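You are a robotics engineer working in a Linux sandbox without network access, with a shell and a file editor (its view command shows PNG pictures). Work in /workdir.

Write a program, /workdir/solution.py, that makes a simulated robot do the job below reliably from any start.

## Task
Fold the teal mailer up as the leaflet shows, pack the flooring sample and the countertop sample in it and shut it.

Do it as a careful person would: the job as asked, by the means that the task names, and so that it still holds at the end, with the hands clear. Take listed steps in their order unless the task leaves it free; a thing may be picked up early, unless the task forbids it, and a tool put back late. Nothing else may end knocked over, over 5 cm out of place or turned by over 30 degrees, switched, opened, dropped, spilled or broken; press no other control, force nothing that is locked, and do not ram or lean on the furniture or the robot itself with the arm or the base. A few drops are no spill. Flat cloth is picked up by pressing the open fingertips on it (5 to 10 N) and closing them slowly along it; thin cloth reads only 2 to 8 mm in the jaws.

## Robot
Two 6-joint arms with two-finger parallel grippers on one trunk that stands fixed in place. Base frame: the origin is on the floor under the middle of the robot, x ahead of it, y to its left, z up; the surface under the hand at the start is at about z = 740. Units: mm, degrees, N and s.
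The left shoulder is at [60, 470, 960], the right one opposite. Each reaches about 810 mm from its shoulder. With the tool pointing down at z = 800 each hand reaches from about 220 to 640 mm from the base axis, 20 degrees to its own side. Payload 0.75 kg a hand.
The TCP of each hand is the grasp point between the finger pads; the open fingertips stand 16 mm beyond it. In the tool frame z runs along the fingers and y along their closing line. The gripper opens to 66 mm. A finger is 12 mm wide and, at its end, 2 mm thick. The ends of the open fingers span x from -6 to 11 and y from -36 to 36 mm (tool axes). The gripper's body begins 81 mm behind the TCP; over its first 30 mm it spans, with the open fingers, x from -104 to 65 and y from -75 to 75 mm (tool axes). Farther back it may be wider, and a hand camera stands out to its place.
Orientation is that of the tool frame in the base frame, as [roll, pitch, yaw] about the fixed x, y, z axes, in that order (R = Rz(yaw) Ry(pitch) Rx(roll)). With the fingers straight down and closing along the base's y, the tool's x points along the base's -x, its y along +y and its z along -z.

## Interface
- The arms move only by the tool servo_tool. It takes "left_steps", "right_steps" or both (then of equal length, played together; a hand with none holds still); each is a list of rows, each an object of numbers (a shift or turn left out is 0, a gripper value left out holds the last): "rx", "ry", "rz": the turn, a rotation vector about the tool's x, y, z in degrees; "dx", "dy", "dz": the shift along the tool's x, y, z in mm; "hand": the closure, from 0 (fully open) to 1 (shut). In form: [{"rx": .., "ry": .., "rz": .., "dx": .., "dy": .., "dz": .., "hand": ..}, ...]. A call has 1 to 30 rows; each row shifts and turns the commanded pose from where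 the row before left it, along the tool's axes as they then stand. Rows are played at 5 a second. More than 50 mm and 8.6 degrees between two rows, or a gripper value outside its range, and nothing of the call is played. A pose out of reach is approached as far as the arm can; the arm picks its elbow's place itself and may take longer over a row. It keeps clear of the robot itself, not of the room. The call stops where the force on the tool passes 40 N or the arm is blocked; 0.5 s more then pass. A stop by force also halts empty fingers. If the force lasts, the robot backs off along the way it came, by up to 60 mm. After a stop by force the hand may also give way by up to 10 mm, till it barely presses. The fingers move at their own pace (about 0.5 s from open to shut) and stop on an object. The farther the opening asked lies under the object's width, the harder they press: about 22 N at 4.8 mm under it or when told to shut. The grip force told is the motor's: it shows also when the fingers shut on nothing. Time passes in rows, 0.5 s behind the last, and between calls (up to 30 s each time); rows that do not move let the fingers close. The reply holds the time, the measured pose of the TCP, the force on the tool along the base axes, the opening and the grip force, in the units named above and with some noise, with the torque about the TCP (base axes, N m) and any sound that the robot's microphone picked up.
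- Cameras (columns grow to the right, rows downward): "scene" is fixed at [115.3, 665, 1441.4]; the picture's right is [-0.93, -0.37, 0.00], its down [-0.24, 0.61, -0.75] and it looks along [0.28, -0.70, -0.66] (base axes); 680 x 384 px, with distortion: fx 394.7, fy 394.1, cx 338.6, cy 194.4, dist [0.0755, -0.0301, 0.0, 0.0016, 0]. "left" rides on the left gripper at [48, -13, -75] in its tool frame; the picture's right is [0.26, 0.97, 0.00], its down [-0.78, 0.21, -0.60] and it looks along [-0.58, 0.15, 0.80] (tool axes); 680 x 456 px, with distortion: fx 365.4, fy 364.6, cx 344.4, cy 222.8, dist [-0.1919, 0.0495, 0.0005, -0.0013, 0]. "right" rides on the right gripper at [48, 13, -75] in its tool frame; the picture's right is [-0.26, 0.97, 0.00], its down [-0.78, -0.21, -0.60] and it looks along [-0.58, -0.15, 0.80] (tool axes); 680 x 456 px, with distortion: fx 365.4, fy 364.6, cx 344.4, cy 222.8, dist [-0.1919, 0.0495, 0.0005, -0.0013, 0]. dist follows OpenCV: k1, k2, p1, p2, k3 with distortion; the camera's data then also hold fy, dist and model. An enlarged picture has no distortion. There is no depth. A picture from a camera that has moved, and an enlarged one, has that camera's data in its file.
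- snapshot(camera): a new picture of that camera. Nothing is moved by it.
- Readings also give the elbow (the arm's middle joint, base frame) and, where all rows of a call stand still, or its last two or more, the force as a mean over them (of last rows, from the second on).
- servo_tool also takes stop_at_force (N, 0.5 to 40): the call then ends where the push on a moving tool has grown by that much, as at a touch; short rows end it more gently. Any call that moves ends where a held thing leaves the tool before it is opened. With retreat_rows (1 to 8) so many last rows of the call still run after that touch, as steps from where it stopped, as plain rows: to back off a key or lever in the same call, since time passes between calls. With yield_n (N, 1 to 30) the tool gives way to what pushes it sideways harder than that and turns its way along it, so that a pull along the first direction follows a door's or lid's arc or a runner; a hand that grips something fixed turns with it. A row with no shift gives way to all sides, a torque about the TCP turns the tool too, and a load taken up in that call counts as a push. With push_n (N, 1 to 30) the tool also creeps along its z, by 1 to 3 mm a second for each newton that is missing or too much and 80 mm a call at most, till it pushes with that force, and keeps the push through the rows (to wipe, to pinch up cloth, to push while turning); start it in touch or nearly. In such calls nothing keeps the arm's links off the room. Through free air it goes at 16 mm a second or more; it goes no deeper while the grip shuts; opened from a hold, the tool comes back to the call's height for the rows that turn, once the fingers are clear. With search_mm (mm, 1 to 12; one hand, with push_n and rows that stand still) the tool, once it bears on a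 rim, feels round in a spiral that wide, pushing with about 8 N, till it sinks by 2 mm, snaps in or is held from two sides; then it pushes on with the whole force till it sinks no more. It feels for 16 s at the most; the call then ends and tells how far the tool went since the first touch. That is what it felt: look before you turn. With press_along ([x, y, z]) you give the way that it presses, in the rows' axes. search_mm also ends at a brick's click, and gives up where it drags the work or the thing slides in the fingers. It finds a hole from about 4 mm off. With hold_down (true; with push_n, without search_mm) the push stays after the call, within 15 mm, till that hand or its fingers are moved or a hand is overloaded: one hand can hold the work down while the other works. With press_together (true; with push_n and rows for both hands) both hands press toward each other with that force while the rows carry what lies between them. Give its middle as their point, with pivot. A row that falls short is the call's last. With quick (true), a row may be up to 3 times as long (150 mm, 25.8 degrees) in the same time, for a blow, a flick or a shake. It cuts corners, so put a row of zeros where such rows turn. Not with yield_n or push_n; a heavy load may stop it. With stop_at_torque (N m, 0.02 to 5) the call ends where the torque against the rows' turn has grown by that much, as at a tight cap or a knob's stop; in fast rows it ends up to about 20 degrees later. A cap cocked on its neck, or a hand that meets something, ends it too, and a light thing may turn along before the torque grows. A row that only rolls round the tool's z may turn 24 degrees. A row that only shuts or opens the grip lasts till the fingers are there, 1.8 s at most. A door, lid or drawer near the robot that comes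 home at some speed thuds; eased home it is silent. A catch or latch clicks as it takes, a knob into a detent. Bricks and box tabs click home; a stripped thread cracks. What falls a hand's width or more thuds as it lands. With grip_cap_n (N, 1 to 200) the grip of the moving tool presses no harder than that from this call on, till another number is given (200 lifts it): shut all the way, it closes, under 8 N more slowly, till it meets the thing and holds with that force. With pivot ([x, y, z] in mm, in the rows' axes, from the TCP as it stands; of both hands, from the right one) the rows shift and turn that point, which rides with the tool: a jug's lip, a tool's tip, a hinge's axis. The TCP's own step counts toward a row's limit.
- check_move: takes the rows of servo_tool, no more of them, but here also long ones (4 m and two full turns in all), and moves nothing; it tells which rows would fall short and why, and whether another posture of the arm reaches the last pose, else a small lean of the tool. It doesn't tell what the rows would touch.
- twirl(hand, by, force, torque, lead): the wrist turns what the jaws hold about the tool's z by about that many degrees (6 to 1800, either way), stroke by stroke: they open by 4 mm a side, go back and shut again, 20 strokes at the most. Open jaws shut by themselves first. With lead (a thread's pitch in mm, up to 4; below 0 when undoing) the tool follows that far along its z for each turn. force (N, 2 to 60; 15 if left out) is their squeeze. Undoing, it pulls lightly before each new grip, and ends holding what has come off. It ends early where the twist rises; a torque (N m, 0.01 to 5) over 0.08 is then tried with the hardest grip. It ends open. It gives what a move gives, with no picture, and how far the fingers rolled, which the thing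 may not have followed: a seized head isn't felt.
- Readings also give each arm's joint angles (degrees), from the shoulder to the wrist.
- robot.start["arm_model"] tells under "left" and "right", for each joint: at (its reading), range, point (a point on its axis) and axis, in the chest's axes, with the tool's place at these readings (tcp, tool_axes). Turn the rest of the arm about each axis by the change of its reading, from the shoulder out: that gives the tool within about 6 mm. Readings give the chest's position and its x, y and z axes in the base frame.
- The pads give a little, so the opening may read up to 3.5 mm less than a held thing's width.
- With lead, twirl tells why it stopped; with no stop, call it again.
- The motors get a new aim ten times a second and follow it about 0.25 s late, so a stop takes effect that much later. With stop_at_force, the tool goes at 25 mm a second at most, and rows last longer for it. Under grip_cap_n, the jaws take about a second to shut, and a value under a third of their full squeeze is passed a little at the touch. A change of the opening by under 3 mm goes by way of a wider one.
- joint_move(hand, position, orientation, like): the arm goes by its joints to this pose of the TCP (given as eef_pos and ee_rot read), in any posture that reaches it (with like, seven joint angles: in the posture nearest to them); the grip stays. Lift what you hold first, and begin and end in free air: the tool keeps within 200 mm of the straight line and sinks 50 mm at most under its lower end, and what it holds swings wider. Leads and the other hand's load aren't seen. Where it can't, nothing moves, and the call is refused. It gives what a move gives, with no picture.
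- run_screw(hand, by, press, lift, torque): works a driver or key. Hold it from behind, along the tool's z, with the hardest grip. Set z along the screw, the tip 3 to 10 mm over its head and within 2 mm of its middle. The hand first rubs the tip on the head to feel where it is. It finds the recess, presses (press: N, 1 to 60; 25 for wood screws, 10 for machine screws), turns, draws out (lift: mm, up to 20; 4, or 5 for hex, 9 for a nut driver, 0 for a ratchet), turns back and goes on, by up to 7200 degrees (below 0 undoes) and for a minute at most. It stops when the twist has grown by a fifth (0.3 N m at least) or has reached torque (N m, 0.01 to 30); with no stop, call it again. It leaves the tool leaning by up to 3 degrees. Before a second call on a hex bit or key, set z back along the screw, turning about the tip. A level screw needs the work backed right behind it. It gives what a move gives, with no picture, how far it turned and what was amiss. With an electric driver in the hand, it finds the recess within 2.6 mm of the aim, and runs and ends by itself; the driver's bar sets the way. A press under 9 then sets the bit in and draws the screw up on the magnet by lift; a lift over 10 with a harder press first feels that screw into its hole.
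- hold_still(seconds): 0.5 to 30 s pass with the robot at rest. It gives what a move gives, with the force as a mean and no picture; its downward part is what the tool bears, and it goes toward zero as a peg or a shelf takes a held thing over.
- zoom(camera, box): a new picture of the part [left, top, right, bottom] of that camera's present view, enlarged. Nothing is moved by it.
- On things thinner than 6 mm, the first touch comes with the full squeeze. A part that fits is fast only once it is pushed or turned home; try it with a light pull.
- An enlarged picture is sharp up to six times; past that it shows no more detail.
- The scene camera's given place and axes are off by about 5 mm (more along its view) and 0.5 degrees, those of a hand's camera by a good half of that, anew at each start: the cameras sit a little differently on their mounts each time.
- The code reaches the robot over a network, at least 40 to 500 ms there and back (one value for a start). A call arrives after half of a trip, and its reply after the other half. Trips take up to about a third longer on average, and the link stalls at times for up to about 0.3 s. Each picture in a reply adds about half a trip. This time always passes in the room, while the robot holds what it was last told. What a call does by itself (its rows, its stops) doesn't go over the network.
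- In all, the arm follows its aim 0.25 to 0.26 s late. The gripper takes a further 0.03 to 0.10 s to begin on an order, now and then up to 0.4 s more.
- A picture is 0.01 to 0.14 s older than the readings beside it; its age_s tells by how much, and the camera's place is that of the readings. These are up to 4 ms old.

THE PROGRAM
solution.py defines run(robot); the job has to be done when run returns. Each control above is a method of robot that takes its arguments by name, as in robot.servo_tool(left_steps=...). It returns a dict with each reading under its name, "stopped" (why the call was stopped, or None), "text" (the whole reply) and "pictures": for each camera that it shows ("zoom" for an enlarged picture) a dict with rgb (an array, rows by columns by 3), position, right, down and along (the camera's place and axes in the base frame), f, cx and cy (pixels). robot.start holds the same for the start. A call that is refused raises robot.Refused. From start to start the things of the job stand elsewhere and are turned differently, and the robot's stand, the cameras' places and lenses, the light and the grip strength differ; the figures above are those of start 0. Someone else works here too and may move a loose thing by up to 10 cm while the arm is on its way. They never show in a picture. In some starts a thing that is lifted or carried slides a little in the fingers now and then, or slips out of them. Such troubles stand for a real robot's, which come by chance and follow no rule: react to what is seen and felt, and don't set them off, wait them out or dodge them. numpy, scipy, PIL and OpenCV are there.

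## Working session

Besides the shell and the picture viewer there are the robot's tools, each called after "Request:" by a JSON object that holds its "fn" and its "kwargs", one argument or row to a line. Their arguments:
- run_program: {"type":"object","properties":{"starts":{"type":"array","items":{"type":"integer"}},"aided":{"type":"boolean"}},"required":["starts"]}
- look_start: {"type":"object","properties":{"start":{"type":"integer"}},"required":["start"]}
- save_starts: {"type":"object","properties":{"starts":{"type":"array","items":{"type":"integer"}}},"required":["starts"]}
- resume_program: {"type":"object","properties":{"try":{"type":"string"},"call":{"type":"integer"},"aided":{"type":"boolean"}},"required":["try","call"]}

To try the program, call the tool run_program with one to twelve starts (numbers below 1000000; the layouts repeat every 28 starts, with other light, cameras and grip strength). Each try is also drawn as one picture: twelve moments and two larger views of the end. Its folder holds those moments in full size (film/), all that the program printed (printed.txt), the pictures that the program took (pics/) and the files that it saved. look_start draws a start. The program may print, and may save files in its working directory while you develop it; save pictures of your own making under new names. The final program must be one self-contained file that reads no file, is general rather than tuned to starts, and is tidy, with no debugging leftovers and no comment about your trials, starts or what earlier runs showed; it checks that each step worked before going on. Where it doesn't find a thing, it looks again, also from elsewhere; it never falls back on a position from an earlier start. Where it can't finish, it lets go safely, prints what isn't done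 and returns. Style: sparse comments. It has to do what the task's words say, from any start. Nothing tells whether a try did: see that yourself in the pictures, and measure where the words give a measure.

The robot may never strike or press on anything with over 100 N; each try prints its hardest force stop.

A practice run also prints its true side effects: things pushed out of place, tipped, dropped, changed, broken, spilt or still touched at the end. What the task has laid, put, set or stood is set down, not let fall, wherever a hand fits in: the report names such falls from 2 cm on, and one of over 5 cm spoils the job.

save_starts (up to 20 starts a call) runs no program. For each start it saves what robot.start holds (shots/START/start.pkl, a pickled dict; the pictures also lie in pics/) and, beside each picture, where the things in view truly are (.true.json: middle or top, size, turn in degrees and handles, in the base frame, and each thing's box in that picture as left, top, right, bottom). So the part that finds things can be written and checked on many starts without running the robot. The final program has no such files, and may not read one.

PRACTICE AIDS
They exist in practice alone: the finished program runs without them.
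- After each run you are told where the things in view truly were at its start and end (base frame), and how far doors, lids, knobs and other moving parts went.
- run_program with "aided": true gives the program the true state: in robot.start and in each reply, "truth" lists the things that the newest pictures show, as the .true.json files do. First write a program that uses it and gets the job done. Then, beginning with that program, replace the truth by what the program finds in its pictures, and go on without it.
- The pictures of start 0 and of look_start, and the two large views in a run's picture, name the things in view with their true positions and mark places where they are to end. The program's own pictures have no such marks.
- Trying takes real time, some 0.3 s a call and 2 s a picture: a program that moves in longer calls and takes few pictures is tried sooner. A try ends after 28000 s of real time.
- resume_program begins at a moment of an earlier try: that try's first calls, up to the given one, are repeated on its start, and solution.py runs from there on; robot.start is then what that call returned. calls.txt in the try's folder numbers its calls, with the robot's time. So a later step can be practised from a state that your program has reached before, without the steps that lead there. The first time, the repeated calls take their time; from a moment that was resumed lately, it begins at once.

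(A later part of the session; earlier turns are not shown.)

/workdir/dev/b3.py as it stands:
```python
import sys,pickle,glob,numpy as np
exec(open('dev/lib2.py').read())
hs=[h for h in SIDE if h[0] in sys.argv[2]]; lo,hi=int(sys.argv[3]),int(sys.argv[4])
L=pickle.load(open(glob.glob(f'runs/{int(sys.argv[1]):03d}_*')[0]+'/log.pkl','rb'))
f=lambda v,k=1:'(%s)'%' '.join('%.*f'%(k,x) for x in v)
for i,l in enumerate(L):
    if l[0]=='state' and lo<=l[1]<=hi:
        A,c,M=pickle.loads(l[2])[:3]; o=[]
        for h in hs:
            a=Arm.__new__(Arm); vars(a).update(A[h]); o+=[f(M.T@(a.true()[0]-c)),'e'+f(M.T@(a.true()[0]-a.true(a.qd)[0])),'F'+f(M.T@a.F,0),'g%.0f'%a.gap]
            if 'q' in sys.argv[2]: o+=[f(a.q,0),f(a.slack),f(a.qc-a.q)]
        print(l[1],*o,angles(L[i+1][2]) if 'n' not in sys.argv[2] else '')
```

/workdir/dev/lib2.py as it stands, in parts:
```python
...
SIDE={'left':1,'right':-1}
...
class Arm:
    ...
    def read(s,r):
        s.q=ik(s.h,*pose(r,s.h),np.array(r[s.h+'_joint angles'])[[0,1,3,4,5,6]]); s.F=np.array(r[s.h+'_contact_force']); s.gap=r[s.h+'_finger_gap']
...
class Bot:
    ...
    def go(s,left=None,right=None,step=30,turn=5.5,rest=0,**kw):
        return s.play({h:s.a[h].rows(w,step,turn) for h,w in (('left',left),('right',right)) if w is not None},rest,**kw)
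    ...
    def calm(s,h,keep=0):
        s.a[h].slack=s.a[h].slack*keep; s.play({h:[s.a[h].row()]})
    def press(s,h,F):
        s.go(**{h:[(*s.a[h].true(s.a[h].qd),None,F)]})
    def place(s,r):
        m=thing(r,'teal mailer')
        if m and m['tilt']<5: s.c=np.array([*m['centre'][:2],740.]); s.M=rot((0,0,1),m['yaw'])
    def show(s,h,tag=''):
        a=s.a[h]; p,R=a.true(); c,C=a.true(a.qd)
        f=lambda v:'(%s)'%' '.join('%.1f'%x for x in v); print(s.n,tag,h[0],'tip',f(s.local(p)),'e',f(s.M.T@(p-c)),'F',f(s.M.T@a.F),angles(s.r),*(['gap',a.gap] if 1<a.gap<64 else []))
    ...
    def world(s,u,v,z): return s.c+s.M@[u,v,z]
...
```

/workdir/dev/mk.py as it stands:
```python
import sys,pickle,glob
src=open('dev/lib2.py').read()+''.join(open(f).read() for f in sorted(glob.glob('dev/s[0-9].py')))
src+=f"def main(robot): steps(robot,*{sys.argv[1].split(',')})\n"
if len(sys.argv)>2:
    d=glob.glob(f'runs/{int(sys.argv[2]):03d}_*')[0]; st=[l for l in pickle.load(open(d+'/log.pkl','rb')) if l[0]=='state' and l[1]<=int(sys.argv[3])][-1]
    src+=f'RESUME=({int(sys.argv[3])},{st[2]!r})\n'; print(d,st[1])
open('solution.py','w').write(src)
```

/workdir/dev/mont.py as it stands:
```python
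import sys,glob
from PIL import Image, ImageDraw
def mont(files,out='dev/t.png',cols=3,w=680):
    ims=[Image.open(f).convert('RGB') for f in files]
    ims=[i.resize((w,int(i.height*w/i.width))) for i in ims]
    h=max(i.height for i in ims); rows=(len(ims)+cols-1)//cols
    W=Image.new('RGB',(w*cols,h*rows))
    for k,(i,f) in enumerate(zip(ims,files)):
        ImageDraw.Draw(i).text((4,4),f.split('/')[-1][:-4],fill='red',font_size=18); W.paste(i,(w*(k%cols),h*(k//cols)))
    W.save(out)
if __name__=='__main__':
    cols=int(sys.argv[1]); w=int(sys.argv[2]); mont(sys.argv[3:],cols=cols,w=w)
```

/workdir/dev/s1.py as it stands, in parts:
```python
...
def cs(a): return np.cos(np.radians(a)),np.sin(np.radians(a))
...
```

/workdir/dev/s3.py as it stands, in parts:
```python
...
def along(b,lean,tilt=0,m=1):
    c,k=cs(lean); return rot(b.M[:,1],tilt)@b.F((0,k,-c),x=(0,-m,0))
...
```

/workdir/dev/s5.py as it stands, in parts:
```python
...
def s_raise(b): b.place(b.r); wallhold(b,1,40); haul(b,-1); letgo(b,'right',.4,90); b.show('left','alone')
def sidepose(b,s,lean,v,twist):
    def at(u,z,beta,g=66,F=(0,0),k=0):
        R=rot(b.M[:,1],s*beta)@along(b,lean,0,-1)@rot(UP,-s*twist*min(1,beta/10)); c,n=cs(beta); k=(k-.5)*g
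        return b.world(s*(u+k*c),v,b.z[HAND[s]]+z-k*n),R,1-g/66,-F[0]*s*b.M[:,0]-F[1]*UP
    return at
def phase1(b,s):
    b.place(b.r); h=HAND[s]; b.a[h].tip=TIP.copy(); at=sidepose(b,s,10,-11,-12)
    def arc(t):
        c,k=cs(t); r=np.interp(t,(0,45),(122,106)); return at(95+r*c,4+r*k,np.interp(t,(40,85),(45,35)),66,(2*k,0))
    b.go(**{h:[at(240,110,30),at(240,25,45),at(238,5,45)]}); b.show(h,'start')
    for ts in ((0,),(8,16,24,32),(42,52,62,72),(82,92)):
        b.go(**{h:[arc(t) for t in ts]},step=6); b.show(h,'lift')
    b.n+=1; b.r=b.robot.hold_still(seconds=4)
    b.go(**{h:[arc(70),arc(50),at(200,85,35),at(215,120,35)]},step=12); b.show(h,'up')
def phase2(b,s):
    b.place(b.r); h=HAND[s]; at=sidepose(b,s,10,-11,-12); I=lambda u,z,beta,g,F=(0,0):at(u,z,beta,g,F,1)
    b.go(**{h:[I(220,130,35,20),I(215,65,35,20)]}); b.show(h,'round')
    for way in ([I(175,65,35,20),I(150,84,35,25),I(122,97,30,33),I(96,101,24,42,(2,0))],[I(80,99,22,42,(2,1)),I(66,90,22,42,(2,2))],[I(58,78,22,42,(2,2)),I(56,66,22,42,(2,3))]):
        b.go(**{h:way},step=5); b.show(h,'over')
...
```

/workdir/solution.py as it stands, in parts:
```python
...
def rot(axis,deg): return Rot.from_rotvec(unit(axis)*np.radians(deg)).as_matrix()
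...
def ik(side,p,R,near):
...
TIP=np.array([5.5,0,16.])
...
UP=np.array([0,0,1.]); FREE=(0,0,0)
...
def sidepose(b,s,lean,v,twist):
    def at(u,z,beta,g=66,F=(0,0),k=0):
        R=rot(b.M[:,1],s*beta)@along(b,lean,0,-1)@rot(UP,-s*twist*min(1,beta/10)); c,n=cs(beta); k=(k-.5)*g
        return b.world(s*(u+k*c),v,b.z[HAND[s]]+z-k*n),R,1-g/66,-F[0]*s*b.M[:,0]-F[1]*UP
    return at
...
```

Request:
{"fn": "resume_program", "kwargs": {
  "try": "060_start4",
  "call": 181,
  "aided": true
}}

```text
start 4: the program ran to its end; ended at 379 s after 1 calls; force stops 0; side effects: mailer left back ear is still touched; picture: runs/061_start4/film.png
truly, at the start (base frame, mm): teal mailer middle [339.0, 38.0, 741.0], turned -89.0 degrees; flooring sample middle [428.0, -337.0, 748.0], turned 99.0 degrees; teal mailer inside top [343.0, 38.0, 743.0], turned -89.0 degrees; countertop sample middle [332.0, 350.0, 748.0], turned 54.0 degrees; teal mailer left back ear middle [425.0, 155.0, 741.0], turned to 0.0 degrees (shut 90.0, open 0.0); teal mailer left wall top middle [337.0, 200.0, 741.0], turned to 0.0 degrees (shut 90.0, open 0.0); teal mailer left inner wall middle [336.0, 235.0, 741.0], turned to 0.0 degrees (shut 90.0, open 0.0); teal mailer left outer wall middle [337.0, 164.0, 741.0], turned to -0.0 degrees (shut 90.0, open 0.0); teal mailer left lid wing middle [514.0, 147.0, 741.0], turned to 0.0 degrees (shut 90.0, open 0.0); teal mailer right wall top middle [341.0, -124.0, 741.0], turned to 0.0 degrees (shut 90.0, open 0.0); teal mailer back wall middle [428.0, 40.0, 741.0], turned to -0.0 degrees (shut 90.0, open 0.0); teal mailer right outer wall middle [341.0, -88.0, 741.0], turned to -0.0 degrees (shut 90.0, open 0.0); teal mailer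 right inner wall middle [342.0, -159.0, 741.0], turned to 0.0 degrees (shut 90.0, open 0.0); teal mailer left front ear middle [250.0, 152.0, 741.0], turned to -0.0 degrees (shut 90.0, open 0.0); teal mailer lid middle [515.0, 41.0, 741.0], turned to -0.0 degrees (shut 90.0, open 0.0); teal mailer right front ear middle [253.0, -78.0, 741.0], turned to -0.0 degrees (shut 90.0, open 0.0)
truly, at the end (base frame, mm): teal mailer middle [302.0, 25.0, 741.0], turned -75.0 degrees; flooring sample middle [428.0, -337.0, 748.0], turned 99.0 degrees; teal mailer inside top [306.0, 26.0, 743.0], turned -75.0 degrees; countertop sample middle [332.0, 350.0, 748.0], turned 54.0 degrees; teal mailer left back ear middle [308.0, 119.0, 772.0], turned to 89.9 degrees (shut 90.0, open 0.0); teal mailer left front ear middle [250.0, 99.0, 773.0], turned to 100.7 degrees (shut 90.0, open 0.0); teal mailer left outer wall middle [270.0, 147.0, 742.0], turned to 0.1 degrees (shut 90.0, open 0.0); teal mailer left lid wing middle [325.0, 140.0, 861.0], turned to 0.4 degrees (shut 90.0, open 0.0); teal mailer left wall top middle [261.0, 181.0, 742.0], turned to 0.5 degrees (shut 90.0, open 0.0); teal mailer back wall middle [355.0, 39.0, 774.0], turned to 92.4 degrees (shut 90.0, open 0.0); teal mailer lid middle [352.0, 38.0, 861.0], turned to 0.0 degrees (shut 90.0, open 0.0); teal mailer front wall middle [248.0, 10.0, 774.0], turned to 90.3 degrees (shut 90.0, open 0.0); teal mailer left inner wall middle [252.0, 215.0, 742.0], turned to -0.0 degrees (shut 90.0, open 0.0); teal mailer right inner wall middle [352.0, -166.0, 747.0], turned to 9.7 degrees (shut 90.0, open 0.0); teal mailer right lid wing middle [379.0, -65.0, 862.0], turned to 0.4 degrees (shut 90.0, open 0.0); teal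 mailer right wall top middle [343.0, -132.0, 742.0], turned to -0.1 degrees (shut 90.0, open 0.0)
truly, parts that move: teal mailer left back ear turns from 90 (shut) to 0 (open) degrees: 0 at the start, 0 to 101.6 on the way, 89.9 at the end; teal mailer left wall top turns from 90 (shut) to 0 (open) degrees: 0 at the start, 0 to 0.5 on the way, 0.5 at the end; teal mailer left inner wall turns from 90 (shut) to 0 (open) degrees: 0 at the start, 0 to 0 on the way, -0 at the end; teal mailer left outer wall turns from 90 (shut) to 0 (open) degrees: -0 at the start, -0 to 0.1 on the way, 0.1 at the end; teal mailer left lid wing turns from 90 (shut) to 0 (open) degrees: 0 at the start, 0 to 0.4 on the way, 0.4 at the end; teal mailer right wall top turns from 90 (shut) to 0 (open) degrees: 0 at the start, -0.1 to 0 on the way, -0.1 at the end; teal mailer back wall turns from 90 (shut) to 0 (open) degrees: -0 at the start, -0.1 to 92.4 on the way, 92.4 at the end; teal mailer right outer wall turns from 90 (shut) to 0 (open) degrees: -0 at the start, -0 to 0.1 on the way, 0.1 at the end
== p1R from call 181
  !! 182 None ['right hand out of reach, approached as far as the arm can: row 19 (row 19: joint 6 at its end (1 is at the shoulder); short by 6.0 mm and 6.0 degrees)']
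FAIL AssertionError() [('steps', 279), ('s_p1R', 371), ('phase1', 355), ('go', 112), ('play', 98)]
real 7
```

```bash
cd /workdir && cat > dev/c3.py <<'E'
import sys; sys.path.insert(0,'.')
from solution import *
class B(Bot):
    def __init__(s,c,yaw): s.c=np.array([*c,740.]); s.M=rot(UP,yaw); s.z=dict(left=0,right=0)
for c,yaw in (((302,25),-75),((310,0),-90),((330,0),-100)):
  b=B(c,yaw)
  for lean in (10,0,-10):
    for tw in (0,-12,-25):
        at=sidepose(b,1,lean,-11,tw); o=[]
        for u,z,be in ((238,5,45),(170,80,45),(92,110,35),(215,65,35)):
            p,R=at(u,z,be)[:2]; q=ik('right',p-R@TIP,R,np.array([40,30,70,0,60,-140.])); o.append(q[3:].round())
        print(yaw,lean,tw,*o)
E
python3 dev/c3.py
```

```text
-75 10 0 [  89.   41. -247.] [  80.   37. -222.] [  46.   29. -176.] [  64.   32. -212.]
-75 10 -12 [  89.   41. -235.] [  80.   37. -210.] [  46.   29. -164.] [  64.   32. -200.]
-75 10 -25 [  89.   41. -222.] [  80.   37. -196.] [  45.   29. -151.] [  64.   32. -187.]
-75 0 0 [  70.   48. -231.] [  65.   47. -210.] [  44.   44. -176.] [  52.   44. -202.]
-75 0 -12 [  70.   48. -219.] [  65.   47. -198.] [  44.   44. -164.] [  52.   44. -190.]
-75 0 -25 [  70.   48. -205.] [  65.   47. -185.] [  44.   44. -151.] [  52.   44. -177.]
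-75 -10 0 [  58.   57. -220.] [  57.   59. -204.] [  43.   57. -176.] [  45.   57. -197.]
-75 -10 -12 [  58.   57. -208.] [  57.   59. -191.] [  43.   57. -164.] [  45.   57. -185.]
-75 -10 -25 [  58.   58. -195.] [  57.   59. -178.] [  43.   58. -151.] [  45.   57. -171.]
-90 10 0 [-56. -40. -88.] [ 108.   25. -236.] [  38.   17. -155.] [  88.   19. -220.]
-90 10 -12 [-56. -40. -76.] [ 108.   25. -223.] [  37.   17. -142.] [  87.   19. -207.]
-90 10 -25 [-56. -39. -63.] [ 108.   25. -210.] [  37.   17. -129.] [  87.   19. -193.]
-90 0 0 [  98.   41. -248.] [  84.   35. -217.] [  46.   31. -166.] [  66.   31. -203.]
-90 0 -12 [  98.   41. -236.] [  84.   35. -204.] [  46.   31. -153.] [  66.   31. -191.]
-90 0 -25 [  97.   41. -223.] [  83.   35. -191.] [  45.   31. -140.] [  66.   31. -177.]
-90 -10 0 [  78.   47. -232.] [  70.   46. -207.] [  48.   44. -170.] [  56.   44. -197.]
-90 -10 -12 [  78.   47. -220.] [  70.   46. -195.] [  48.   44. -157.] [  56.   44. -185.]
-90 -10 -25 [  78.   47. -207.] [  70.   46. -182.] [  47.   44. -144.] [  56.   44. -171.]
-100 10 0 [-31. -41. -96.] [-43. -18. -71.] [  13.   13. -120.] [-67. -10. -50.]
-100 10 -12 [-31. -41. -84.] [-43. -18. -58.] [  13.   13. -108.] [ 112.   10. -217.]
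-100 10 -25 [-31. -40. -70.] [-44. -18. -45.] [ 12.  13. -95.] [ 111.   10. -203.]
-100 0 0 [-59. -39. -78.] [ 100.   27. -220.] [  41.   24. -151.] [  77.   22. -201.]
-100 0 -12 [-59. -39. -65.] [  99.   26. -208.] [  40.   24. -139.] [  76.   22. -188.]
-100 0 -25 [ 121.   39. -232.] [  99.   26. -194.] [  40.   24. -126.] [  76.   22. -174.]
-100 -10 0 [  97.   42. -240.] [  82.   38. -208.] [  48.   37. -162.] [  65.   35. -194.]
-100 -10 -12 [  96.   42. -228.] [  82.   38. -195.] [  48.   37. -149.] [  65.   36. -182.]
-100 -10 -25 [  96.   42. -214.] [  81.   38. -182.] [  48.   37. -136.] [  65.   36. -168.]
```

```bash
cd /workdir && python3 - <<'E'
s=open('dev/s5.py').read()
s=s.replace("def sidepose(b,s,lean,v,twist):","def sidepose(b,s,lean,v,twist,m=-1):").replace("@along(b,lean,0,-1)@rot(UP","@along(b,lean,0,m)@rot(UP")
s=s.replace("""at=sidepose(b,s,10,-11,-12)
    def arc(t):
        c,k=cs(t); r=np.interp(t,(0,45),(122,106)); return at(95+r*c,4+r*k,np.interp(t,(40,85),(45,35)),66,(2*k,0))""","""at=sidepose(b,s,0,-8,0,1)
    def arc(t):
        c,k=cs(t); r=np.interp(t,(0,45),(122,106)); return at(95+r*c,4+r*k,45,66,(2*k,0))""")
s=s.replace("[arc(70),arc(50),at(200,85,35),at(215,120,35)]","[arc(70),arc(50),at(200,75,45),at(225,130,22)]")
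s=s.replace("[I(220,130,35,20),I(215,65,35,20)]","[I(220,135,15,20),I(215,70,20,20)]").replace("[I(175,65,35,20),I(150,84,35,25),I(122,97,30,33),I(96,101,24,42,(2,0))]","[I(180,72,22,20),I(150,86,22,25),I(122,97,22,33),I(96,101,22,42,(2,0))]").replace("10,-11,-12)","10,-11,-14)")
open('dev/s5.py','w').write(s)
E
python3 dev/mk.py p1R,p2R,stR 60 181; python3 dev/dry.py dragC,raise,p1R,p2R,stR 2>&1 | tail
```

```text
runs/060_start4 181
dragC calls 0 8 6s 
raise calls 8 19 20s lplate=10@17 rplate=17@11 llim2=11@13
p1R calls 19 26 20s lplate=12@20
p2R calls 26 31 15s lplate=12@27 rlim6=8@28
stR calls 31 38 7s lplate=12@32 hands=13@33
```

Request:
{"fn": "resume_program", "kwargs": {
  "try": "060_start4",
  "call": 181,
  "aided": true
}}

```text
start 4: the program ran to its end; ended at 438 s after 22 calls; force stops 2, the hardest at 40 N; side effects: mailer left back ear is still touched; mailer right inner is still touched; picture: runs/062_start4/film.png
truly, at the start (base frame, mm): teal mailer middle [339.0, 38.0, 741.0], turned -89.0 degrees; flooring sample middle [428.0, -337.0, 748.0], turned 99.0 degrees; teal mailer inside top [343.0, 38.0, 743.0], turned -89.0 degrees; countertop sample middle [332.0, 350.0, 748.0], turned 54.0 degrees; teal mailer left back ear middle [425.0, 155.0, 741.0], turned to 0.0 degrees (shut 90.0, open 0.0); teal mailer left wall top middle [337.0, 200.0, 741.0], turned to 0.0 degrees (shut 90.0, open 0.0); teal mailer left inner wall middle [336.0, 235.0, 741.0], turned to 0.0 degrees (shut 90.0, open 0.0); teal mailer left outer wall middle [337.0, 164.0, 741.0], turned to -0.0 degrees (shut 90.0, open 0.0); teal mailer left lid wing middle [514.0, 147.0, 741.0], turned to 0.0 degrees (shut 90.0, open 0.0); teal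 mailer right wall top middle [341.0, -124.0, 741.0], turned to 0.0 degrees (shut 90.0, open 0.0); teal mailer back wall middle [428.0, 40.0, 741.0], turned to -0.0 degrees (shut 90.0, open 0.0); teal mailer right outer wall middle [341.0, -88.0, 741.0], turned to -0.0 degrees (shut 90.0, open 0.0); teal mailer right inner wall middle [342.0, -159.0, 741.0], turned to 0.0 degrees (shut 90.0, open 0.0); teal mailer left front ear middle [250.0, 152.0, 741.0], turned to -0.0 degrees (shut 90.0, open 0.0); teal mailer lid middle [515.0, 41.0, 741.0], turned to -0.0 degrees (shut 90.0, open 0.0); teal mailer right front ear middle [253.0, -78.0, 741.0], turned to -0.0 degrees (shut 90.0, open 0.0)
truly, at the end (base frame, mm): teal mailer middle [294.0, 62.0, 741.0], turned -90.0 degrees; flooring sample middle [428.0, -337.0, 748.0], turned 99.0 degrees; teal mailer inside top [298.0, 62.0, 743.0], turned -90.0 degrees; countertop sample middle [332.0, 350.0, 748.0], turned 54.0 degrees; teal mailer left back ear middle [327.0, 143.0, 772.0], turned to 109.8 degrees (shut 90.0, open 0.0); teal mailer right inner wall middle [294.0, -45.0, 819.0], turned to 88.6 degrees (shut 90.0, open 0.0); teal mailer left front ear middle [264.0, 148.0, 772.0], turned to 100.5 degrees (shut 90.0, open 0.0); teal mailer right wall top middle [293.0, -70.0, 798.0], turned to 2.1 degrees (shut 90.0, open 0.0); teal mailer left outer wall middle [295.0, 188.0, 742.0], turned to 0.1 degrees (shut 90.0, open 0.0); teal mailer left lid wing middle [351.0, 167.0, 862.0], turned to 0.4 degrees (shut 90.0, open 0.0); teal mailer right lid wing middle [349.0, -45.0, 862.0], turned to 1.1 degrees (shut 90.0, open 0.0); teal mailer right outer wall middle [293.0, -50.0, 769.0], turned to 55.7 degrees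 (shut 90.0, open 0.0); teal mailer back wall middle [350.0, 61.0, 774.0], turned to 90.8 degrees (shut 90.0, open 0.0); teal mailer left wall top middle [296.0, 224.0, 742.0], turned to 0.4 degrees (shut 90.0, open 0.0); teal mailer lid middle [350.0, 61.0, 861.0], turned to -0.7 degrees (shut 90.0, open 0.0); teal mailer front wall middle [238.0, 62.0, 774.0], turned to 90.6 degrees (shut 90.0, open 0.0)
truly, parts that move: teal mailer left back ear turns from 90 (shut) to 0 (open) degrees: 0 at the start, 0 to 111 on the way, 109.8 at the end; teal mailer left wall top turns from 90 (shut) to 0 (open) degrees: 0 at the start, 0 to 0.5 on the way, 0.4 at the end; teal mailer left inner wall turns from 90 (shut) to 0 (open) degrees: 0 at the start, 0 to 0 on the way, -0 at the end; teal mailer left outer wall turns from 90 (shut) to 0 (open) degrees: -0 at the start, -0 to 2.4 on the way, 0.1 at the end; teal mailer left lid wing turns from 90 (shut) to 0 (open) degrees: 0 at the start, 0 to 0.4 on the way, 0.4 at the end; teal mailer right wall top turns from 90 (shut) to 0 (open) degrees: 0 at the start, -6.5 to 12.3 on the way, 2.1 at the end; teal mailer back wall turns from 90 (shut) to 0 (open) degrees: -0 at the start, -0 to 92.5 on the way, 90.8 at the end; teal mailer right outer wall turns from 90 (shut) to 0 (open) degrees: -0 at the start, -0 to 85.9 on the way, 55.7 at the end
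.4) e (24.8 13.3 -2.3) F (34.0 -13.0 8.7) M308,43,744/-75/2 bw=92 fw=90 lbe=99 lfe=101 low=2 rfe=100 riw=19 rlwg=1 row=56 rwt=8
188 up r tip (192.4 -10.3 139.2) e (-2.0 -2.3 0.4) F (0.6 -0.8 -4.5) M294,36,741/-82/0 bw=92 fw=90 lbe=98 lfe=101 riw=12 rwt=1
== p2R from call 188
190 round r tip (223.6 -12.9 62.8) e (-0.8 -1.9 -0.2) F (-1.1 1.2 3.5) M294,35,741/-82/0 bw=92 fw=90 lbe=98 lfe=101 riw=12 row=30 rwt=1 gap 19.9
  !! 191 stopped in row 26 (right hand): the force on the tool passed its limit at 40 N (the readings are from after the stop); the commanded pose is now the measured one []
192 over r tip (134.7 -12.0 83.4) e (1.9 -1.7 -0.9) F (-1.7 2.9 -2.0) M299,59,741/-87/0 bw=92 fw=90 l=-1 lbe=107 lfe=101 low=1 rfe=100 riw=40 row=48 rwt=6 gap 36.9
193 over r tip (88.1 -11.1 80.3) e (2.7 -0.1 1.8) F (6.9 -2.5 6.1) M299,59,741/-87/0 bw=92 l=-1 lbe=107 lfe=101 low=1 rbe=102 rfe=100 riw=58 row=70 rwt=12 gap 41.9
194 over r tip (77.4 -11.3 55.9) e (1.9 -0.3 1.4) F (7.4 -3.5 5.7) M298,59,741/-87/0 bw=92 l=-1 lbe=107 lfe=101 rbe=102 rfe=100 riw=105 row=71 rwt=12 gap 41.9
== stR from call 194
195 staple r tip (78.8 -9.3 52.8) e (3.4 1.7 9.2) F (18.7 -8.1 15.6) M299,62,741/-88/0 bw=91 fw=92 lbe=109 lfe=101 rbe=102 rfe=116 riw=113 row=80 rwt=4 gap 41.4
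  !! 196 stopped in row 8 (right hand): the force on the tool passed its limit at 40 N (the readings are from after the stop); the commanded pose is now the measured one []
197 staple r tip (75.8 -5.1 52.4) e (2.7 -0.4 -0.5) F (-3.2 1.7 -1.5) M300,64,741/-88/0 bw=91 fw=91 lbe=109 lfe=101 rbe=102 rfe=100 riw=114 row=81 rwt=7 gap 41.2
198 staple r tip (73.0 -4.2 50.7) e (-9.5 6.8 36.3) F (15.6 -7.5 28.8) M300,65,741/-88/0 bw=91 fw=92 lbe=109 lfe=101 rbe=100 rfe=101 riw=131 rlwg=1 row=86 rwt=-6 gap 34.0
199 staple r tip (73.8 -4.1 50.3) e (-13.7 6.9 35.9) F (-8.8 1.9 18.2) M300,65,741/-88/0 bw=91 fw=92 lbe=109 lfe=101 rbe=94 rfe=94 riw=132 rlwg=2 row=86 rwt=-5 gap 31.6
200 staple r tip (74.5 -4.0 50.5) e (-15.5 7.0 36.1) F (-14.0 3.5 15.8) M300,65,741/-88/0 bw=91 fw=92 lbe=109 lfe=101 rbe=89 rfe=89 riw=133 rlwg=2 row=86 rwt=-5 gap 30.9
    M300,65,741/-88/0 bw=91 fw=92 lbe=109 lfe=101 rbe=89 rfe=89 riw=133 rlwg=2 row=86 rwt=-5
  !! 202 stopped in row 7 (right hand): the held thing left the tool; the commanded pose is now the measured one []
203 off r tip (93.5 -26.3 93.0) e (3.5 -1.4 -0.2) F (1.3 0.0 -4.4) M294,62,741/-90/0 bw=91 l=-1 lbe=110 lfe=100 rbe=89 rfe=89 riw=89 rlwg=1 row=56 rwt=2 gap 26.1
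== end 203
real 119
```

```bash
cd /workdir && head -8 runs/062_start4/printed.txt; python3 dev/b3.py 62 lrn 182 192; ls runs/062_start4/film; python3 dev/mont.py 3 680 runs/062_start4/film/0[0-5]*
```

```text
== p1R from call 181
182 start r tip (212.0 -6.9 27.2) e (-2.6 1.1 2.5) F (0.6 -4.7 4.1) M302,25,741/-75/0 bw=92 fw=90 lbe=90 lfe=101 riw=10
183 lift r tip (192.0 -6.9 25.8) e (-1.7 1.1 2.0) F (2.5 -7.1 3.5) M302,25,741/-75/0 bw=92 fw=90 lbe=90 lfe=101 riw=12 rwt=1
184 lift r tip (165.1 -9.4 83.1) e (-0.4 -1.4 0.8) F (1.7 -1.6 -5.5) M302,25,741/-76/0 bw=92 lbe=90 lfe=101 rfe=100 riw=21 row=21 rwt=9 gap 63.9
185 lift r tip (111.3 -4.5 124.0) e (6.9 3.5 -0.6) F (13.0 -4.2 -3.1) M303,26,743/-75/1 bw=92 lbe=90 lfe=101 low=1 rbe=102 rfe=100 riw=20 row=55 rwt=8
186 lift r tip (92.8 5.3 127.4) e (24.8 13.3 -2.3) F (34.0 -13.0 8.7) M308,43,744/-75/2 bw=92 fw=90 lbe=99 lfe=101 low=2 rfe=100 riw=19 rlwg=1 row=56 rwt=8
188 up r tip (192.4 -10.3 139.2) e (-2.0 -2.3 0.4) F (0.6 -0.8 -4.5) M294,36,741/-82/0 bw=92 fw=90 lbe=98 lfe=101 riw=12 rwt=1
== p2R from call 188
182 (-89.7 23.2 42.3) e(-2.1 -0.6 1.6) F(-3 -3 10) g2 (212.0 -6.9 27.2) e(-2.6 1.1 2.5) F(1 -5 4) g64 
183 (-89.7 23.3 42.3) e(-2.2 -0.5 1.6) F(-2 -3 11) g2 (192.0 -6.9 25.8) e(-1.7 1.1 2.0) F(3 -7 4) g64 
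184 (-89.6 23.4 42.3) e(-2.1 -0.4 1.6) F(-2 -3 11) g2 (165.1 -9.4 83.1) e(-0.4 -1.4 0.8) F(2 -2 -6) g64 
185 (-90.9 24.5 42.1) e(-3.3 0.7 1.4) F(-3 -3 14) g2 (111.3 -4.5 124.0) e(6.9 3.5 -0.6) F(13 -4 -3) g65 
186 (-101.8 34.2 42.2) e(-14.3 10.4 1.5) F(-15 3 19) g4 (92.8 5.3 127.4) e(24.8 13.3 -2.3) F(34 -13 9) g66 
188 (-94.1 28.8 42.0) e(-6.6 5.0 1.3) F(-7 1 9) g2 (192.4 -10.3 139.2) e(-2.0 -2.3 0.4) F(1 -1 -4) g64 
190 (-84.0 23.1 41.9) e(-6.2 3.7 1.2) F(-5 2 9) g2 (223.6 -12.9 62.8) e(-0.8 -1.9 -0.2) F(-1 1 4) g20 
192 (-100.3 38.6 41.8) e(-22.6 19.2 1.1) F(0 1 2) g2 (134.7 -12.0 83.4) e(1.9 -1.7 -0.9) F(-2 3 -2) g37 
00_372s.png
01_372s.png
02_395s.png
03_395s.png
04_395s.png
05_395s.png
06_419s.png
07_419s.png
08_419s.png
09_419s.png
10_438s.png
11_438s.png
```

View /workdir/dev/t.png

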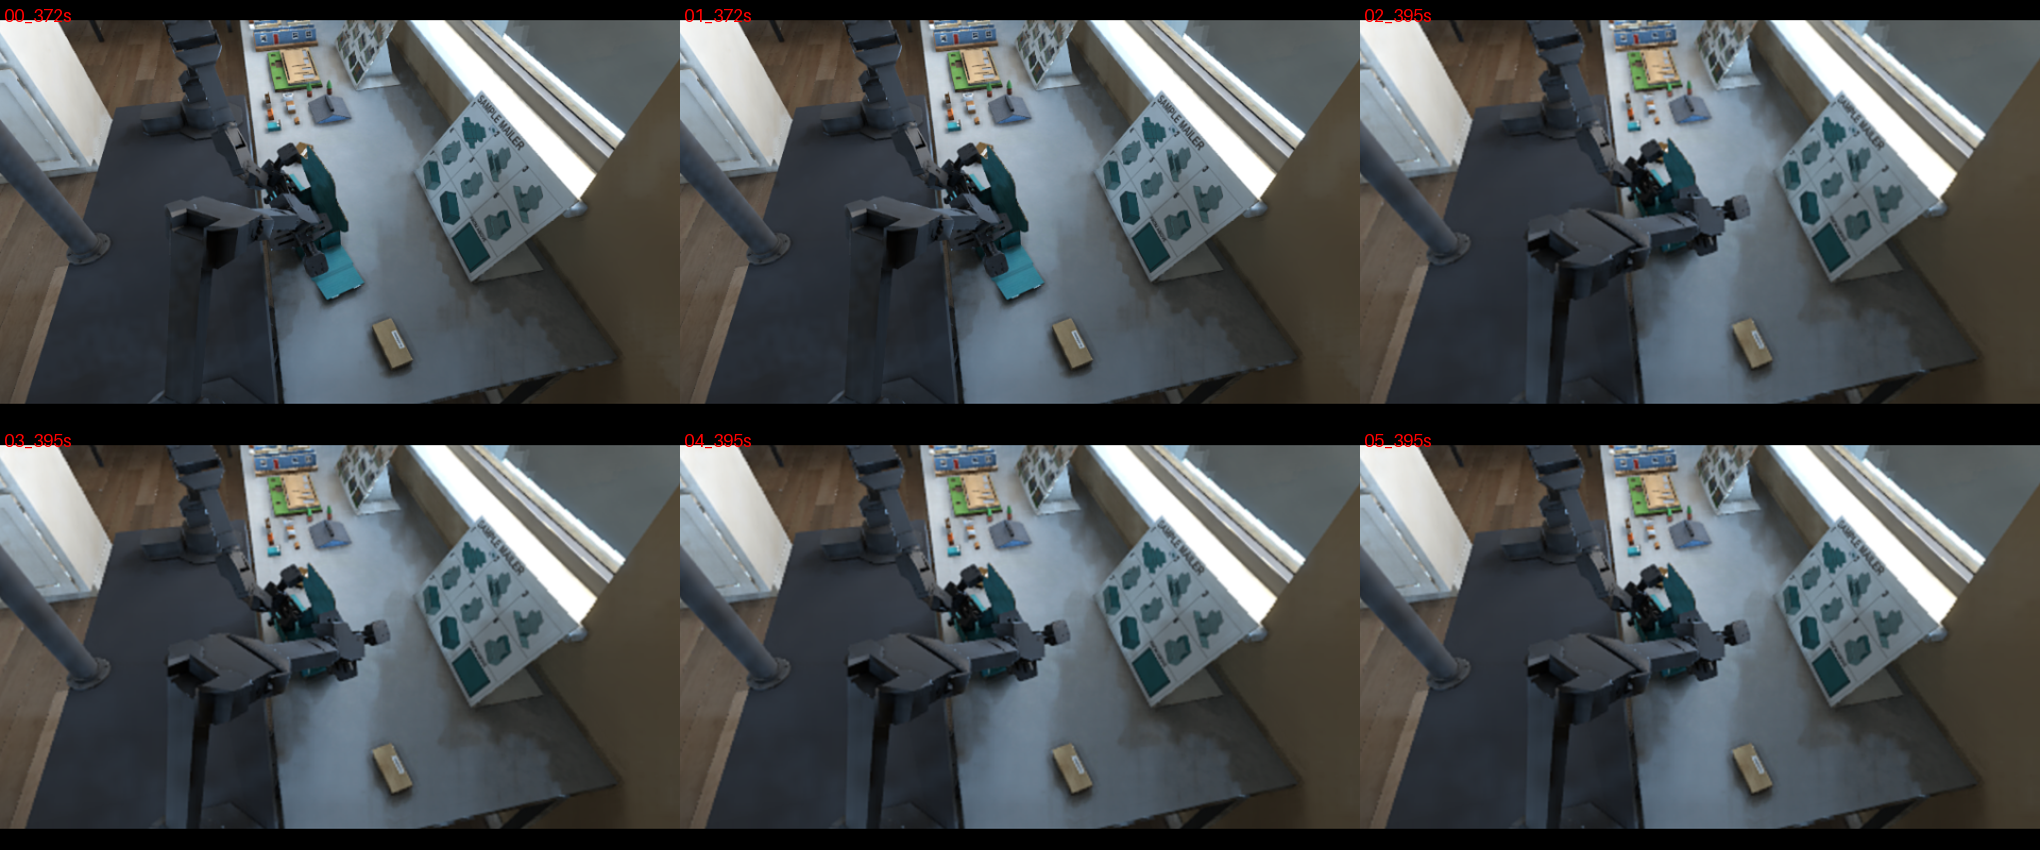

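```bash
cd /workdir
python3 - <<'E'
s=open('dev/s5.py').read()
s=s.replace("sidepose(b,s,10,-11,-14)","sidepose(b,s,8,-8,0,1)")
s=s.replace("[arc(70),arc(50),at(200,75,45),at(225,130,22)]","[arc(70),arc(50),at(200,75,45),at(235,90,40)]")
s=s.replace("[I(220,135,15,20),I(215,70,20,20)]","[I(215,110,35,20),I(205,66,35,20)]").replace("[I(180,72,22,20),I(150,86,22,25),I(122,97,22,33),I(96,101,22,42,(2,0))]","[I(175,68,35,20),I(150,84,35,25),I(122,97,30,33),I(96,101,24,42,(2,0))]")
s+='''
def lidpoint(b,t,u,r,off=0):
    c,k=cs(t); return b.world(u,56.6-r*k-off*c,66.7+r*c-off*k)
def lidback(b,h,u,end=-60):
    b.place(b.r); b.a[h].tip=TIP.copy(); R=along(b,22)
    b.go(**{h:[(lidpoint(b,10,u,200),R,1,FREE),(lidpoint(b,10,u,145),R)]})
    b.go(**{h:[(lidpoint(b,t,u,145,6),R) for t in np.linspace(0,end,8)]},step=10,rest=20); b.show(h,'lid')
    b.go(**{h:[(lidpoint(b,t,u,145,6),R) for t in np.linspace(end,-15,4)]+[(lidpoint(b,-10,u,200),R)]},step=15); b.show(h,'lid')
def s_lid(b): lidback(b,'right',35)
'''
open('dev/s5.py','w').write(s)
E
python3 dev/mk.py lid,p1R,p2R,stR 60 181; python3 dev/dry.py dragC,raise,lid,p1R,p2R,stR 2>&1 | tail
```

```text
runs/060_start4 181
dragC calls 0 8 6s 
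raise calls 8 19 20s lplate=10@17 rplate=17@11 llim2=11@13
lid calls 19 23 16s rreach=-3@23 rlim2=4@21 lplate=12@20 rlim3=9@23
p1R calls 23 30 18s lplate=12@24
p2R calls 30 34 8s lplate=12@31
stR calls 34 41 7s lplate=12@35 hands=13@36
```

```bash
cd /workdir && sed -i "s/b.a\[h\].tip=TIP.copy(); R=along(b,22)/b.a[h].tip=TIP.copy(); R=rot(b.M[:,1],25*np.sign(u))@along(b,22)/; s/lidback(b,'right',35)/lidback(b,'right',40)/; s/(lidpoint(b,10,u,200),R,1,FREE),(lidpoint(b,10,u,145),R)/(lidpoint(b,15,u+30,145),R,1,FREE),(lidpoint(b,8,u,145),R)/; s/+\[(lidpoint(b,-10,u,200),R)\]/+[(lidpoint(b,0,u+60,150),R)]/" dev/s5.py; python3 dev/mk.py lid,p1R,p2R,stR 60 181; python3 dev/dry.py dragC,raise,lid,p1R,p2R,stR 2>&1 | tail
```

```text
runs/060_start4 181
dragC calls 0 8 6s 
raise calls 8 19 20s lplate=10@17 rplate=17@11 llim2=11@13
lid calls 19 23 15s lplate=12@20
p1R calls 23 30 17s lplate=12@24
p2R calls 30 34 8s lplate=12@31
stR calls 34 41 7s lplate=12@35 hands=13@36
```

Request:
{"fn": "resume_program", "kwargs": {
  "try": "060_start4",
  "call": 181,
  "aided": true
}}

```text
start 4: the program ran to its end; ended at 396 s after 5 calls; force stops 0; side effects: mailer left back ear is still touched; picture: runs/063_start4/film.png
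truly, at the start (base frame, mm): teal mailer middle [339.0, 38.0, 741.0], turned -89.0 degrees; flooring sample middle [428.0, -337.0, 748.0], turned 99.0 degrees; teal mailer inside top [343.0, 38.0, 743.0], turned -89.0 degrees; countertop sample middle [332.0, 350.0, 748.0], turned 54.0 degrees; teal mailer left back ear middle [425.0, 155.0, 741.0], turned to 0.0 degrees (shut 90.0, open 0.0); teal mailer left wall top middle [337.0, 200.0, 741.0], turned to 0.0 degrees (shut 90.0, open 0.0); teal mailer left inner wall middle [336.0, 235.0, 741.0], turned to 0.0 degrees (shut 90.0, open 0.0); teal mailer left outer wall middle [337.0, 164.0, 741.0], turned to -0.0 degrees (shut 90.0, open 0.0); teal mailer left lid wing middle [514.0, 147.0, 741.0], turned to 0.0 degrees (shut 90.0, open 0.0); teal mailer right wall top middle [341.0, -124.0, 741.0], turned to 0.0 degrees (shut 90.0, open 0.0); teal mailer back wall middle [428.0, 40.0, 741.0], turned to -0.0 degrees (shut 90.0, open 0.0); teal mailer right outer wall middle [341.0, -88.0, 741.0], turned to -0.0 degrees (shut 90.0, open 0.0); teal mailer right inner wall middle [342.0, -159.0, 741.0], turned to 0.0 degrees (shut 90.0, open 0.0); teal mailer left front ear middle [250.0, 152.0, 741.0], turned to -0.0 degrees (shut 90.0, open 0.0); teal mailer lid middle [515.0, 41.0, 741.0], turned to -0.0 degrees (shut 90.0, open 0.0); teal mailer right front ear middle [253.0, -78.0, 741.0], turned to -0.0 degrees (shut 90.0, open 0.0)
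truly, at the end (base frame, mm): teal mailer middle [372.0, 28.0, 742.0], turned -38.0 degrees; flooring sample middle [428.0, -337.0, 748.0], turned 99.0 degrees; teal mailer inside top [375.0, 31.0, 744.0], turned -38.0 degrees; countertop sample middle [332.0, 350.0, 748.0], turned 54.0 degrees; teal mailer left back ear middle [311.0, 121.0, 772.0], turned to 52.5 degrees (shut 90.0, open 0.0); teal mailer left outer wall middle [273.0, 106.0, 742.0], turned to 0.7 degrees (shut 90.0, open 0.0); teal mailer left front ear middle [285.0, 56.0, 773.0], turned to 100.6 degrees (shut 90.0, open 0.0); teal mailer left lid wing middle [324.0, 140.0, 861.0], turned to 0.4 degrees (shut 90.0, open 0.0); teal mailer left wall top middle [244.0, 128.0, 742.0], turned to 0.5 degrees (shut 90.0, open 0.0); teal mailer left inner wall middle [217.0, 149.0, 742.0], turned to -0.0 degrees (shut 90.0, open 0.0); teal mailer right inner wall middle [527.0, -92.0, 749.0], turned to 9.7 degrees (shut 90.0, open 0.0); teal mailer back wall middle [406.0, 72.0, 775.0], turned to 92.4 degrees (shut 90.0, open 0.0); teal mailer right wall top middle [500.0, -71.0, 744.0], turned to -0.1 degrees (shut 90.0, open 0.0); teal mailer lid middle [407.0, 75.0, 862.0], turned to -7.5 degrees (shut 90.0, open 0.0); teal mailer right lid wing middle [491.0, 10.0, 863.0], turned to 0.4 degrees (shut 90.0, open 0.0); teal mailer front wall middle [337.0, -16.0, 775.0], turned to 90.1 degrees (shut 90.0, open 0.0)
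truly, parts that move: teal mailer left back ear turns from 90 (shut) to 0 (open) degrees: 0 at the start, 0 to 89.9 on the way, 52.5 at the end; teal mailer left wall top turns from 90 (shut) to 0 (open) degrees: 0 at the start, 0 to 0.5 on the way, 0.5 at the end; teal mailer left inner wall turns from 90 (shut) to 0 (open) degrees: 0 at the start, 0 to 0 on the way, -0 at the end; teal mailer left outer wall turns from 90 (shut) to 0 (open) degrees: -0 at the start, -0 to 0.7 on the way, 0.7 at the end; teal mailer left lid wing turns from 90 (shut) to 0 (open) degrees: 0 at the start, 0 to 0.4 on the way, 0.4 at the end; teal mailer right wall top turns from 90 (shut) to 0 (open) degrees: 0 at the start, -0.1 to 0 on the way, -0.1 at the end; teal mailer back wall turns from 90 (shut) to 0 (open) degrees: -0 at the start, -0 to 92.4 on the way, 92.4 at the end; teal mailer right outer wall turns from 90 (shut) to 0 (open) degrees: -0 at the start, -0 to -0 on the way, -0 at the end
== lid from call 181
184 lid r tip (29.3 177.8 166.0) e (-10.7 -1.4 21.6) F (0.6 -8.3 8.7) M371,28,741/-39/0 bw=92 fw=90 l=-19 lbe=53 lfe=101 low=1 rbe=102 tf=-2
185 lid r tip (101.5 55.5 215.0) e (1.5 -1.1 -1.7) F (-6.2 7.5 0.2) M372,28,742/-38/0 bw=92 fw=90 l=-8 lbe=52 lfe=101 low=1 rbe=102 tf=-1
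== p1R from call 185
  !! 186 None ['right hand out of reach, approached as far as the arm can: row 12 (row 12: joint 2 at its end (1 is at the shoulder); short by 8.0 mm and 2.0 degrees)']
FAIL AssertionError() [('steps', 279), ('s_p1R', 371), ('phase1', 355), ('go', 112), ('play', 98)]
real 45
```

```bash
cd /workdir && python3 - <<'E'
s=open('dev/s5.py').read()
s=s.replace("25*np.sign(u)","30*SIDE[h]*-1").replace("def s_lid(b): lidback(b,'right',40)","def s_lid(b): b.press('left',-19*UP); b.calm('left'); b.show('left','firm'); lidback(b,'right',-5)").replace("u,145,6),R) for t in np.linspace(0,end,8)]},step=10,rest=20)","u,150,6),R) for t in np.linspace(0,end,8)]},step=7,rest=20)").replace("(lidpoint(b,15,u+30,145),R,1,FREE)","(lidpoint(b,15,u+70,145),R,1,FREE)").replace("(lidpoint(b,0,u+60,150),R)","(lidpoint(b,0,u+100,150),R)")
open('dev/s5.py','w').write(s)
E
python3 dev/mk.py lid,p1R,p2R,stR 60 181; python3 dev/dry.py dragC,raise,lid,p1R,p2R,stR 2>&1 | tail
```

```text
runs/060_start4 181
dragC calls 0 8 6s 
raise calls 8 19 20s lplate=10@17 rplate=17@11 llim2=11@13
lid calls 19 25 18s lplate=7@20
p1R calls 25 32 17s lplate=9@26
p2R calls 32 36 8s lplate=9@33
stR calls 36 43 7s lplate=9@37 hands=13@38
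```

Request:
{"fn": "resume_program", "kwargs": {
  "try": "060_start4",
  "call": 181,
  "aided": true
}}

```text
start 4: the program ran to its end; ended at 446 s after 26 calls; force stops 0; side effects: mailer left back ear is still touched; picture: runs/064_start4/film.png
truly, at the start (base frame, mm): teal mailer middle [339.0, 38.0, 741.0], turned -89.0 degrees; flooring sample middle [428.0, -337.0, 748.0], turned 99.0 degrees; teal mailer inside top [343.0, 38.0, 743.0], turned -89.0 degrees; countertop sample middle [332.0, 350.0, 748.0], turned 54.0 degrees; teal mailer left back ear middle [425.0, 155.0, 741.0], turned to 0.0 degrees (shut 90.0, open 0.0); teal mailer left wall top middle [337.0, 200.0, 741.0], turned to 0.0 degrees (shut 90.0, open 0.0); teal mailer left inner wall middle [336.0, 235.0, 741.0], turned to 0.0 degrees (shut 90.0, open 0.0); teal mailer left outer wall middle [337.0, 164.0, 741.0], turned to -0.0 degrees (shut 90.0, open 0.0); teal mailer left lid wing middle [514.0, 147.0, 741.0], turned to 0.0 degrees (shut 90.0, open 0.0); teal mailer right wall top middle [341.0, -124.0, 741.0], turned to 0.0 degrees (shut 90.0, open 0.0); teal mailer back wall middle [428.0, 40.0, 741.0], turned to -0.0 degrees (shut 90.0, open 0.0); teal mailer right outer wall middle [341.0, -88.0, 741.0], turned to -0.0 degrees (shut 90.0, open 0.0); teal mailer right inner wall middle [342.0, -159.0, 741.0], turned to 0.0 degrees (shut 90.0, open 0.0); teal mailer left front ear middle [250.0, 152.0, 741.0], turned to -0.0 degrees (shut 90.0, open 0.0); teal mailer lid middle [515.0, 41.0, 741.0], turned to -0.0 degrees (shut 90.0, open 0.0); teal mailer right front ear middle [253.0, -78.0, 741.0], turned to -0.0 degrees (shut 90.0, open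 0.0)
truly, at the end (base frame, mm): teal mailer middle [306.0, 22.0, 742.0], turned -73.0 degrees; flooring sample middle [428.0, -337.0, 748.0], turned 99.0 degrees; teal mailer inside top [310.0, 23.0, 743.0], turned -73.0 degrees; countertop sample middle [332.0, 350.0, 748.0], turned 54.0 degrees; teal mailer left back ear middle [309.0, 118.0, 772.0], turned to 86.9 degrees (shut 90.0, open 0.0); teal mailer right inner wall middle [337.0, -79.0, 814.0], turned to 65.9 degrees (shut 90.0, open 0.0); teal mailer left front ear middle [251.0, 94.0, 773.0], turned to 100.6 degrees (shut 90.0, open 0.0); teal mailer left outer wall middle [269.0, 142.0, 742.0], turned to 0.8 degrees (shut 90.0, open 0.0); teal mailer right wall top middle [346.0, -106.0, 796.0], turned to 35.3 degrees (shut 90.0, open 0.0); teal mailer right front ear middle [303.0, -74.0, 773.0], turned to 89.5 degrees (shut 90.0, open 0.0); teal mailer left lid wing middle [355.0, 148.0, 854.0], turned to 0.4 degrees (shut 90.0, open 0.0); teal mailer left wall top middle [259.0, 176.0, 742.0], turned to 0.4 degrees (shut 90.0, open 0.0); teal mailer right outer wall middle [340.0, -87.0, 767.0], turned to 51.6 degrees (shut 90.0, open 0.0); teal mailer back wall middle [360.0, 38.0, 774.0], turned to 90.7 degrees (shut 90.0, open 0.0); teal mailer right lid wing middle [418.0, -55.0, 854.0], turned to 0.4 degrees (shut 90.0, open 0.0); teal mailer left inner wall middle [248.0, 210.0, 743.0], turned to -0.0 degrees (shut 90.0, open 0.0)
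truly, parts that move: teal mailer left back ear turns from 90 (shut) to 0 (open) degrees: 0 at the start, 0 to 89.9 on the way, 86.9 at the end; teal mailer left wall top turns from 90 (shut) to 0 (open) degrees: 0 at the start, 0 to 0.5 on the way, 0.4 at the end; teal mailer left inner wall turns from 90 (shut) to 0 (open) degrees: 0 at the start, 0 to 0 on the way, -0 at the end; teal mailer left outer wall turns from 90 (shut) to 0 (open) degrees: -0 at the start, -0 to 0.8 on the way, 0.8 at the end; teal mailer left lid wing turns from 90 (shut) to 0 (open) degrees: 0 at the start, 0 to 0.4 on the way, 0.4 at the end; teal mailer right wall top turns from 90 (shut) to 0 (open) degrees: 0 at the start, -0.1 to 64 on the way, 35.3 at the end; teal mailer back wall turns from 90 (shut) to 0 (open) degrees: -0 at the start, -0 to 92.4 on the way, 90.7 at the end; teal mailer right outer wall turns from 90 (shut) to 0 (open) degrees: -0 at the start, -0 to 90.7 on the way, 51.6 at the end
 (192.8 -7.2 26.3) e (-0.9 0.8 2.6) F (3.0 -6.6 4.0) M303,25,741/-75/0 bw=92 fw=90 lbe=89 lfe=101 rfe=100 riw=12 rwt=1
190 lift r tip (164.8 -8.7 84.1) e (-0.7 -0.7 1.7) F (1.6 -1.9 -6.3) M303,25,742/-75/0 bw=92 fw=90 lbe=89 lfe=101 rfe=100 riw=21 row=21 rwt=9
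191 lift r tip (103.0 -8.0 126.5) e (-1.4 -0.0 1.9) F (1.9 -0.2 -4.5) M303,25,741/-75/0 bw=92 fw=90 lbe=89 lfe=101 rfe=100 riw=20 row=62 rwt=8
192 lift r tip (66.9 -8.0 132.7) e (-1.1 0.0 3.0) F (5.1 -6.3 1.3) M303,25,741/-75/0 bw=92 fw=90 lbe=89 lfe=101 rfe=100 riw=19 row=82 rwt=7
194 up r tip (208.4 -9.4 109.0) e (-1.3 -1.4 1.4) F (-2.0 7.5 -5.1) M303,25,741/-75/0 bw=92 fw=90 l=-33 lbe=89 lfe=101 riw=12 row=44 rwt=1
== p2R from call 194
195 round r tip (210.5 -8.9 58.9) e (-2.7 -0.9 2.3) F (0.2 2.8 4.8) M303,25,741/-75/0 bw=92 fw=90 l=-33 lbe=89 lfe=101 riw=12 row=44 rwt=1 gap 20.1
196 over r tip (113.7 -9.4 91.1) e (-1.5 -1.4 2.2) F (4.1 -4.6 3.2) M303,25,741/-75/0 bw=92 lbe=89 lfe=101 rbe=102 rfe=100 riw=14 row=85 rwt=3 gap 41.7
197 over r tip (86.5 -8.8 78.9) e (1.0 -0.8 0.3) F (7.9 -7.1 3.5) M303,25,741/-75/0 bw=92 lbe=89 lfe=101 rbe=102 rfe=100 riw=28 row=91 rwt=27 gap 41.1
198 over r tip (75.2 -7.5 58.2) e (-0.2 0.5 3.7) F (6.2 -6.3 7.9) M303,25,741/-75/0 bw=92 lbe=90 lfe=101 rbe=103 rfe=102 riw=36 row=91 rwt=59 gap 41.5
== stR from call 198
199 staple r tip (74.5 -6.6 48.1) e (-0.9 1.4 4.5) F (5.8 -5.5 5.1) M303,25,741/-75/0 bw=91 fw=90 lbe=90 lfe=101 rbe=102 rfe=100 riw=54 row=91 rwt=63 gap 40.4
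200 staple r tip (73.1 -8.2 19.3) e (-1.9 -0.2 2.9) F (8.3 -6.4 3.1) M303,25,741/-75/0 bw=91 fw=90 lbe=90 lfe=101 rbe=100 rfe=99 riw=83 row=90 rwt=64 gap 40.2
  !! 201 stopped in row 4 (right hand): the held thing left the tool; the commanded pose is now the measured one []
203 staple r tip (83.6 -9.3 16.2) e (1.1 -1.3 1.8) F (-8.9 7.5 -4.4) M303,25,741/-75/0 bw=91 fw=90 lbe=89 lfe=101 rbe=91 rfe=91 riw=103 row=89 rwt=62 gap 25.7
204 staple r tip (89.8 -9.3 15.4) e (2.3 -1.3 1.0) F (-9.0 7.2 -4.8) M304,25,742/-75/0 bw=91 fw=90 lbe=89 lfe=101 rbe=90 rfe=90 riw=115 row=90 rwt=63 gap 15.5
205 staple r tip (90.6 -10.5 16.0) e (0.6 -2.5 1.6) F (-10.8 7.6 -0.1) M303,22,742/-75/0 bw=91 fw=90 lbe=88 lfe=101 rbe=90 rfe=90 riw=117 row=90 rwt=63 gap 8.5
    M303,22,742/-75/0 bw=91 fw=90 lbe=88 lfe=101 rbe=90 rfe=90 riw=117 row=90 rwt=63
207 off r tip (92.5 -21.5 95.0) e (2.5 -2.4 1.4) F (1.0 -0.4 -5.0) M306,22,742/-73/0 bw=91 lbe=87 lfe=101 low=1 rbe=89 rfe=90 riw=66 row=52 rwt=35 gap 26.4
== end 207
real 156
```

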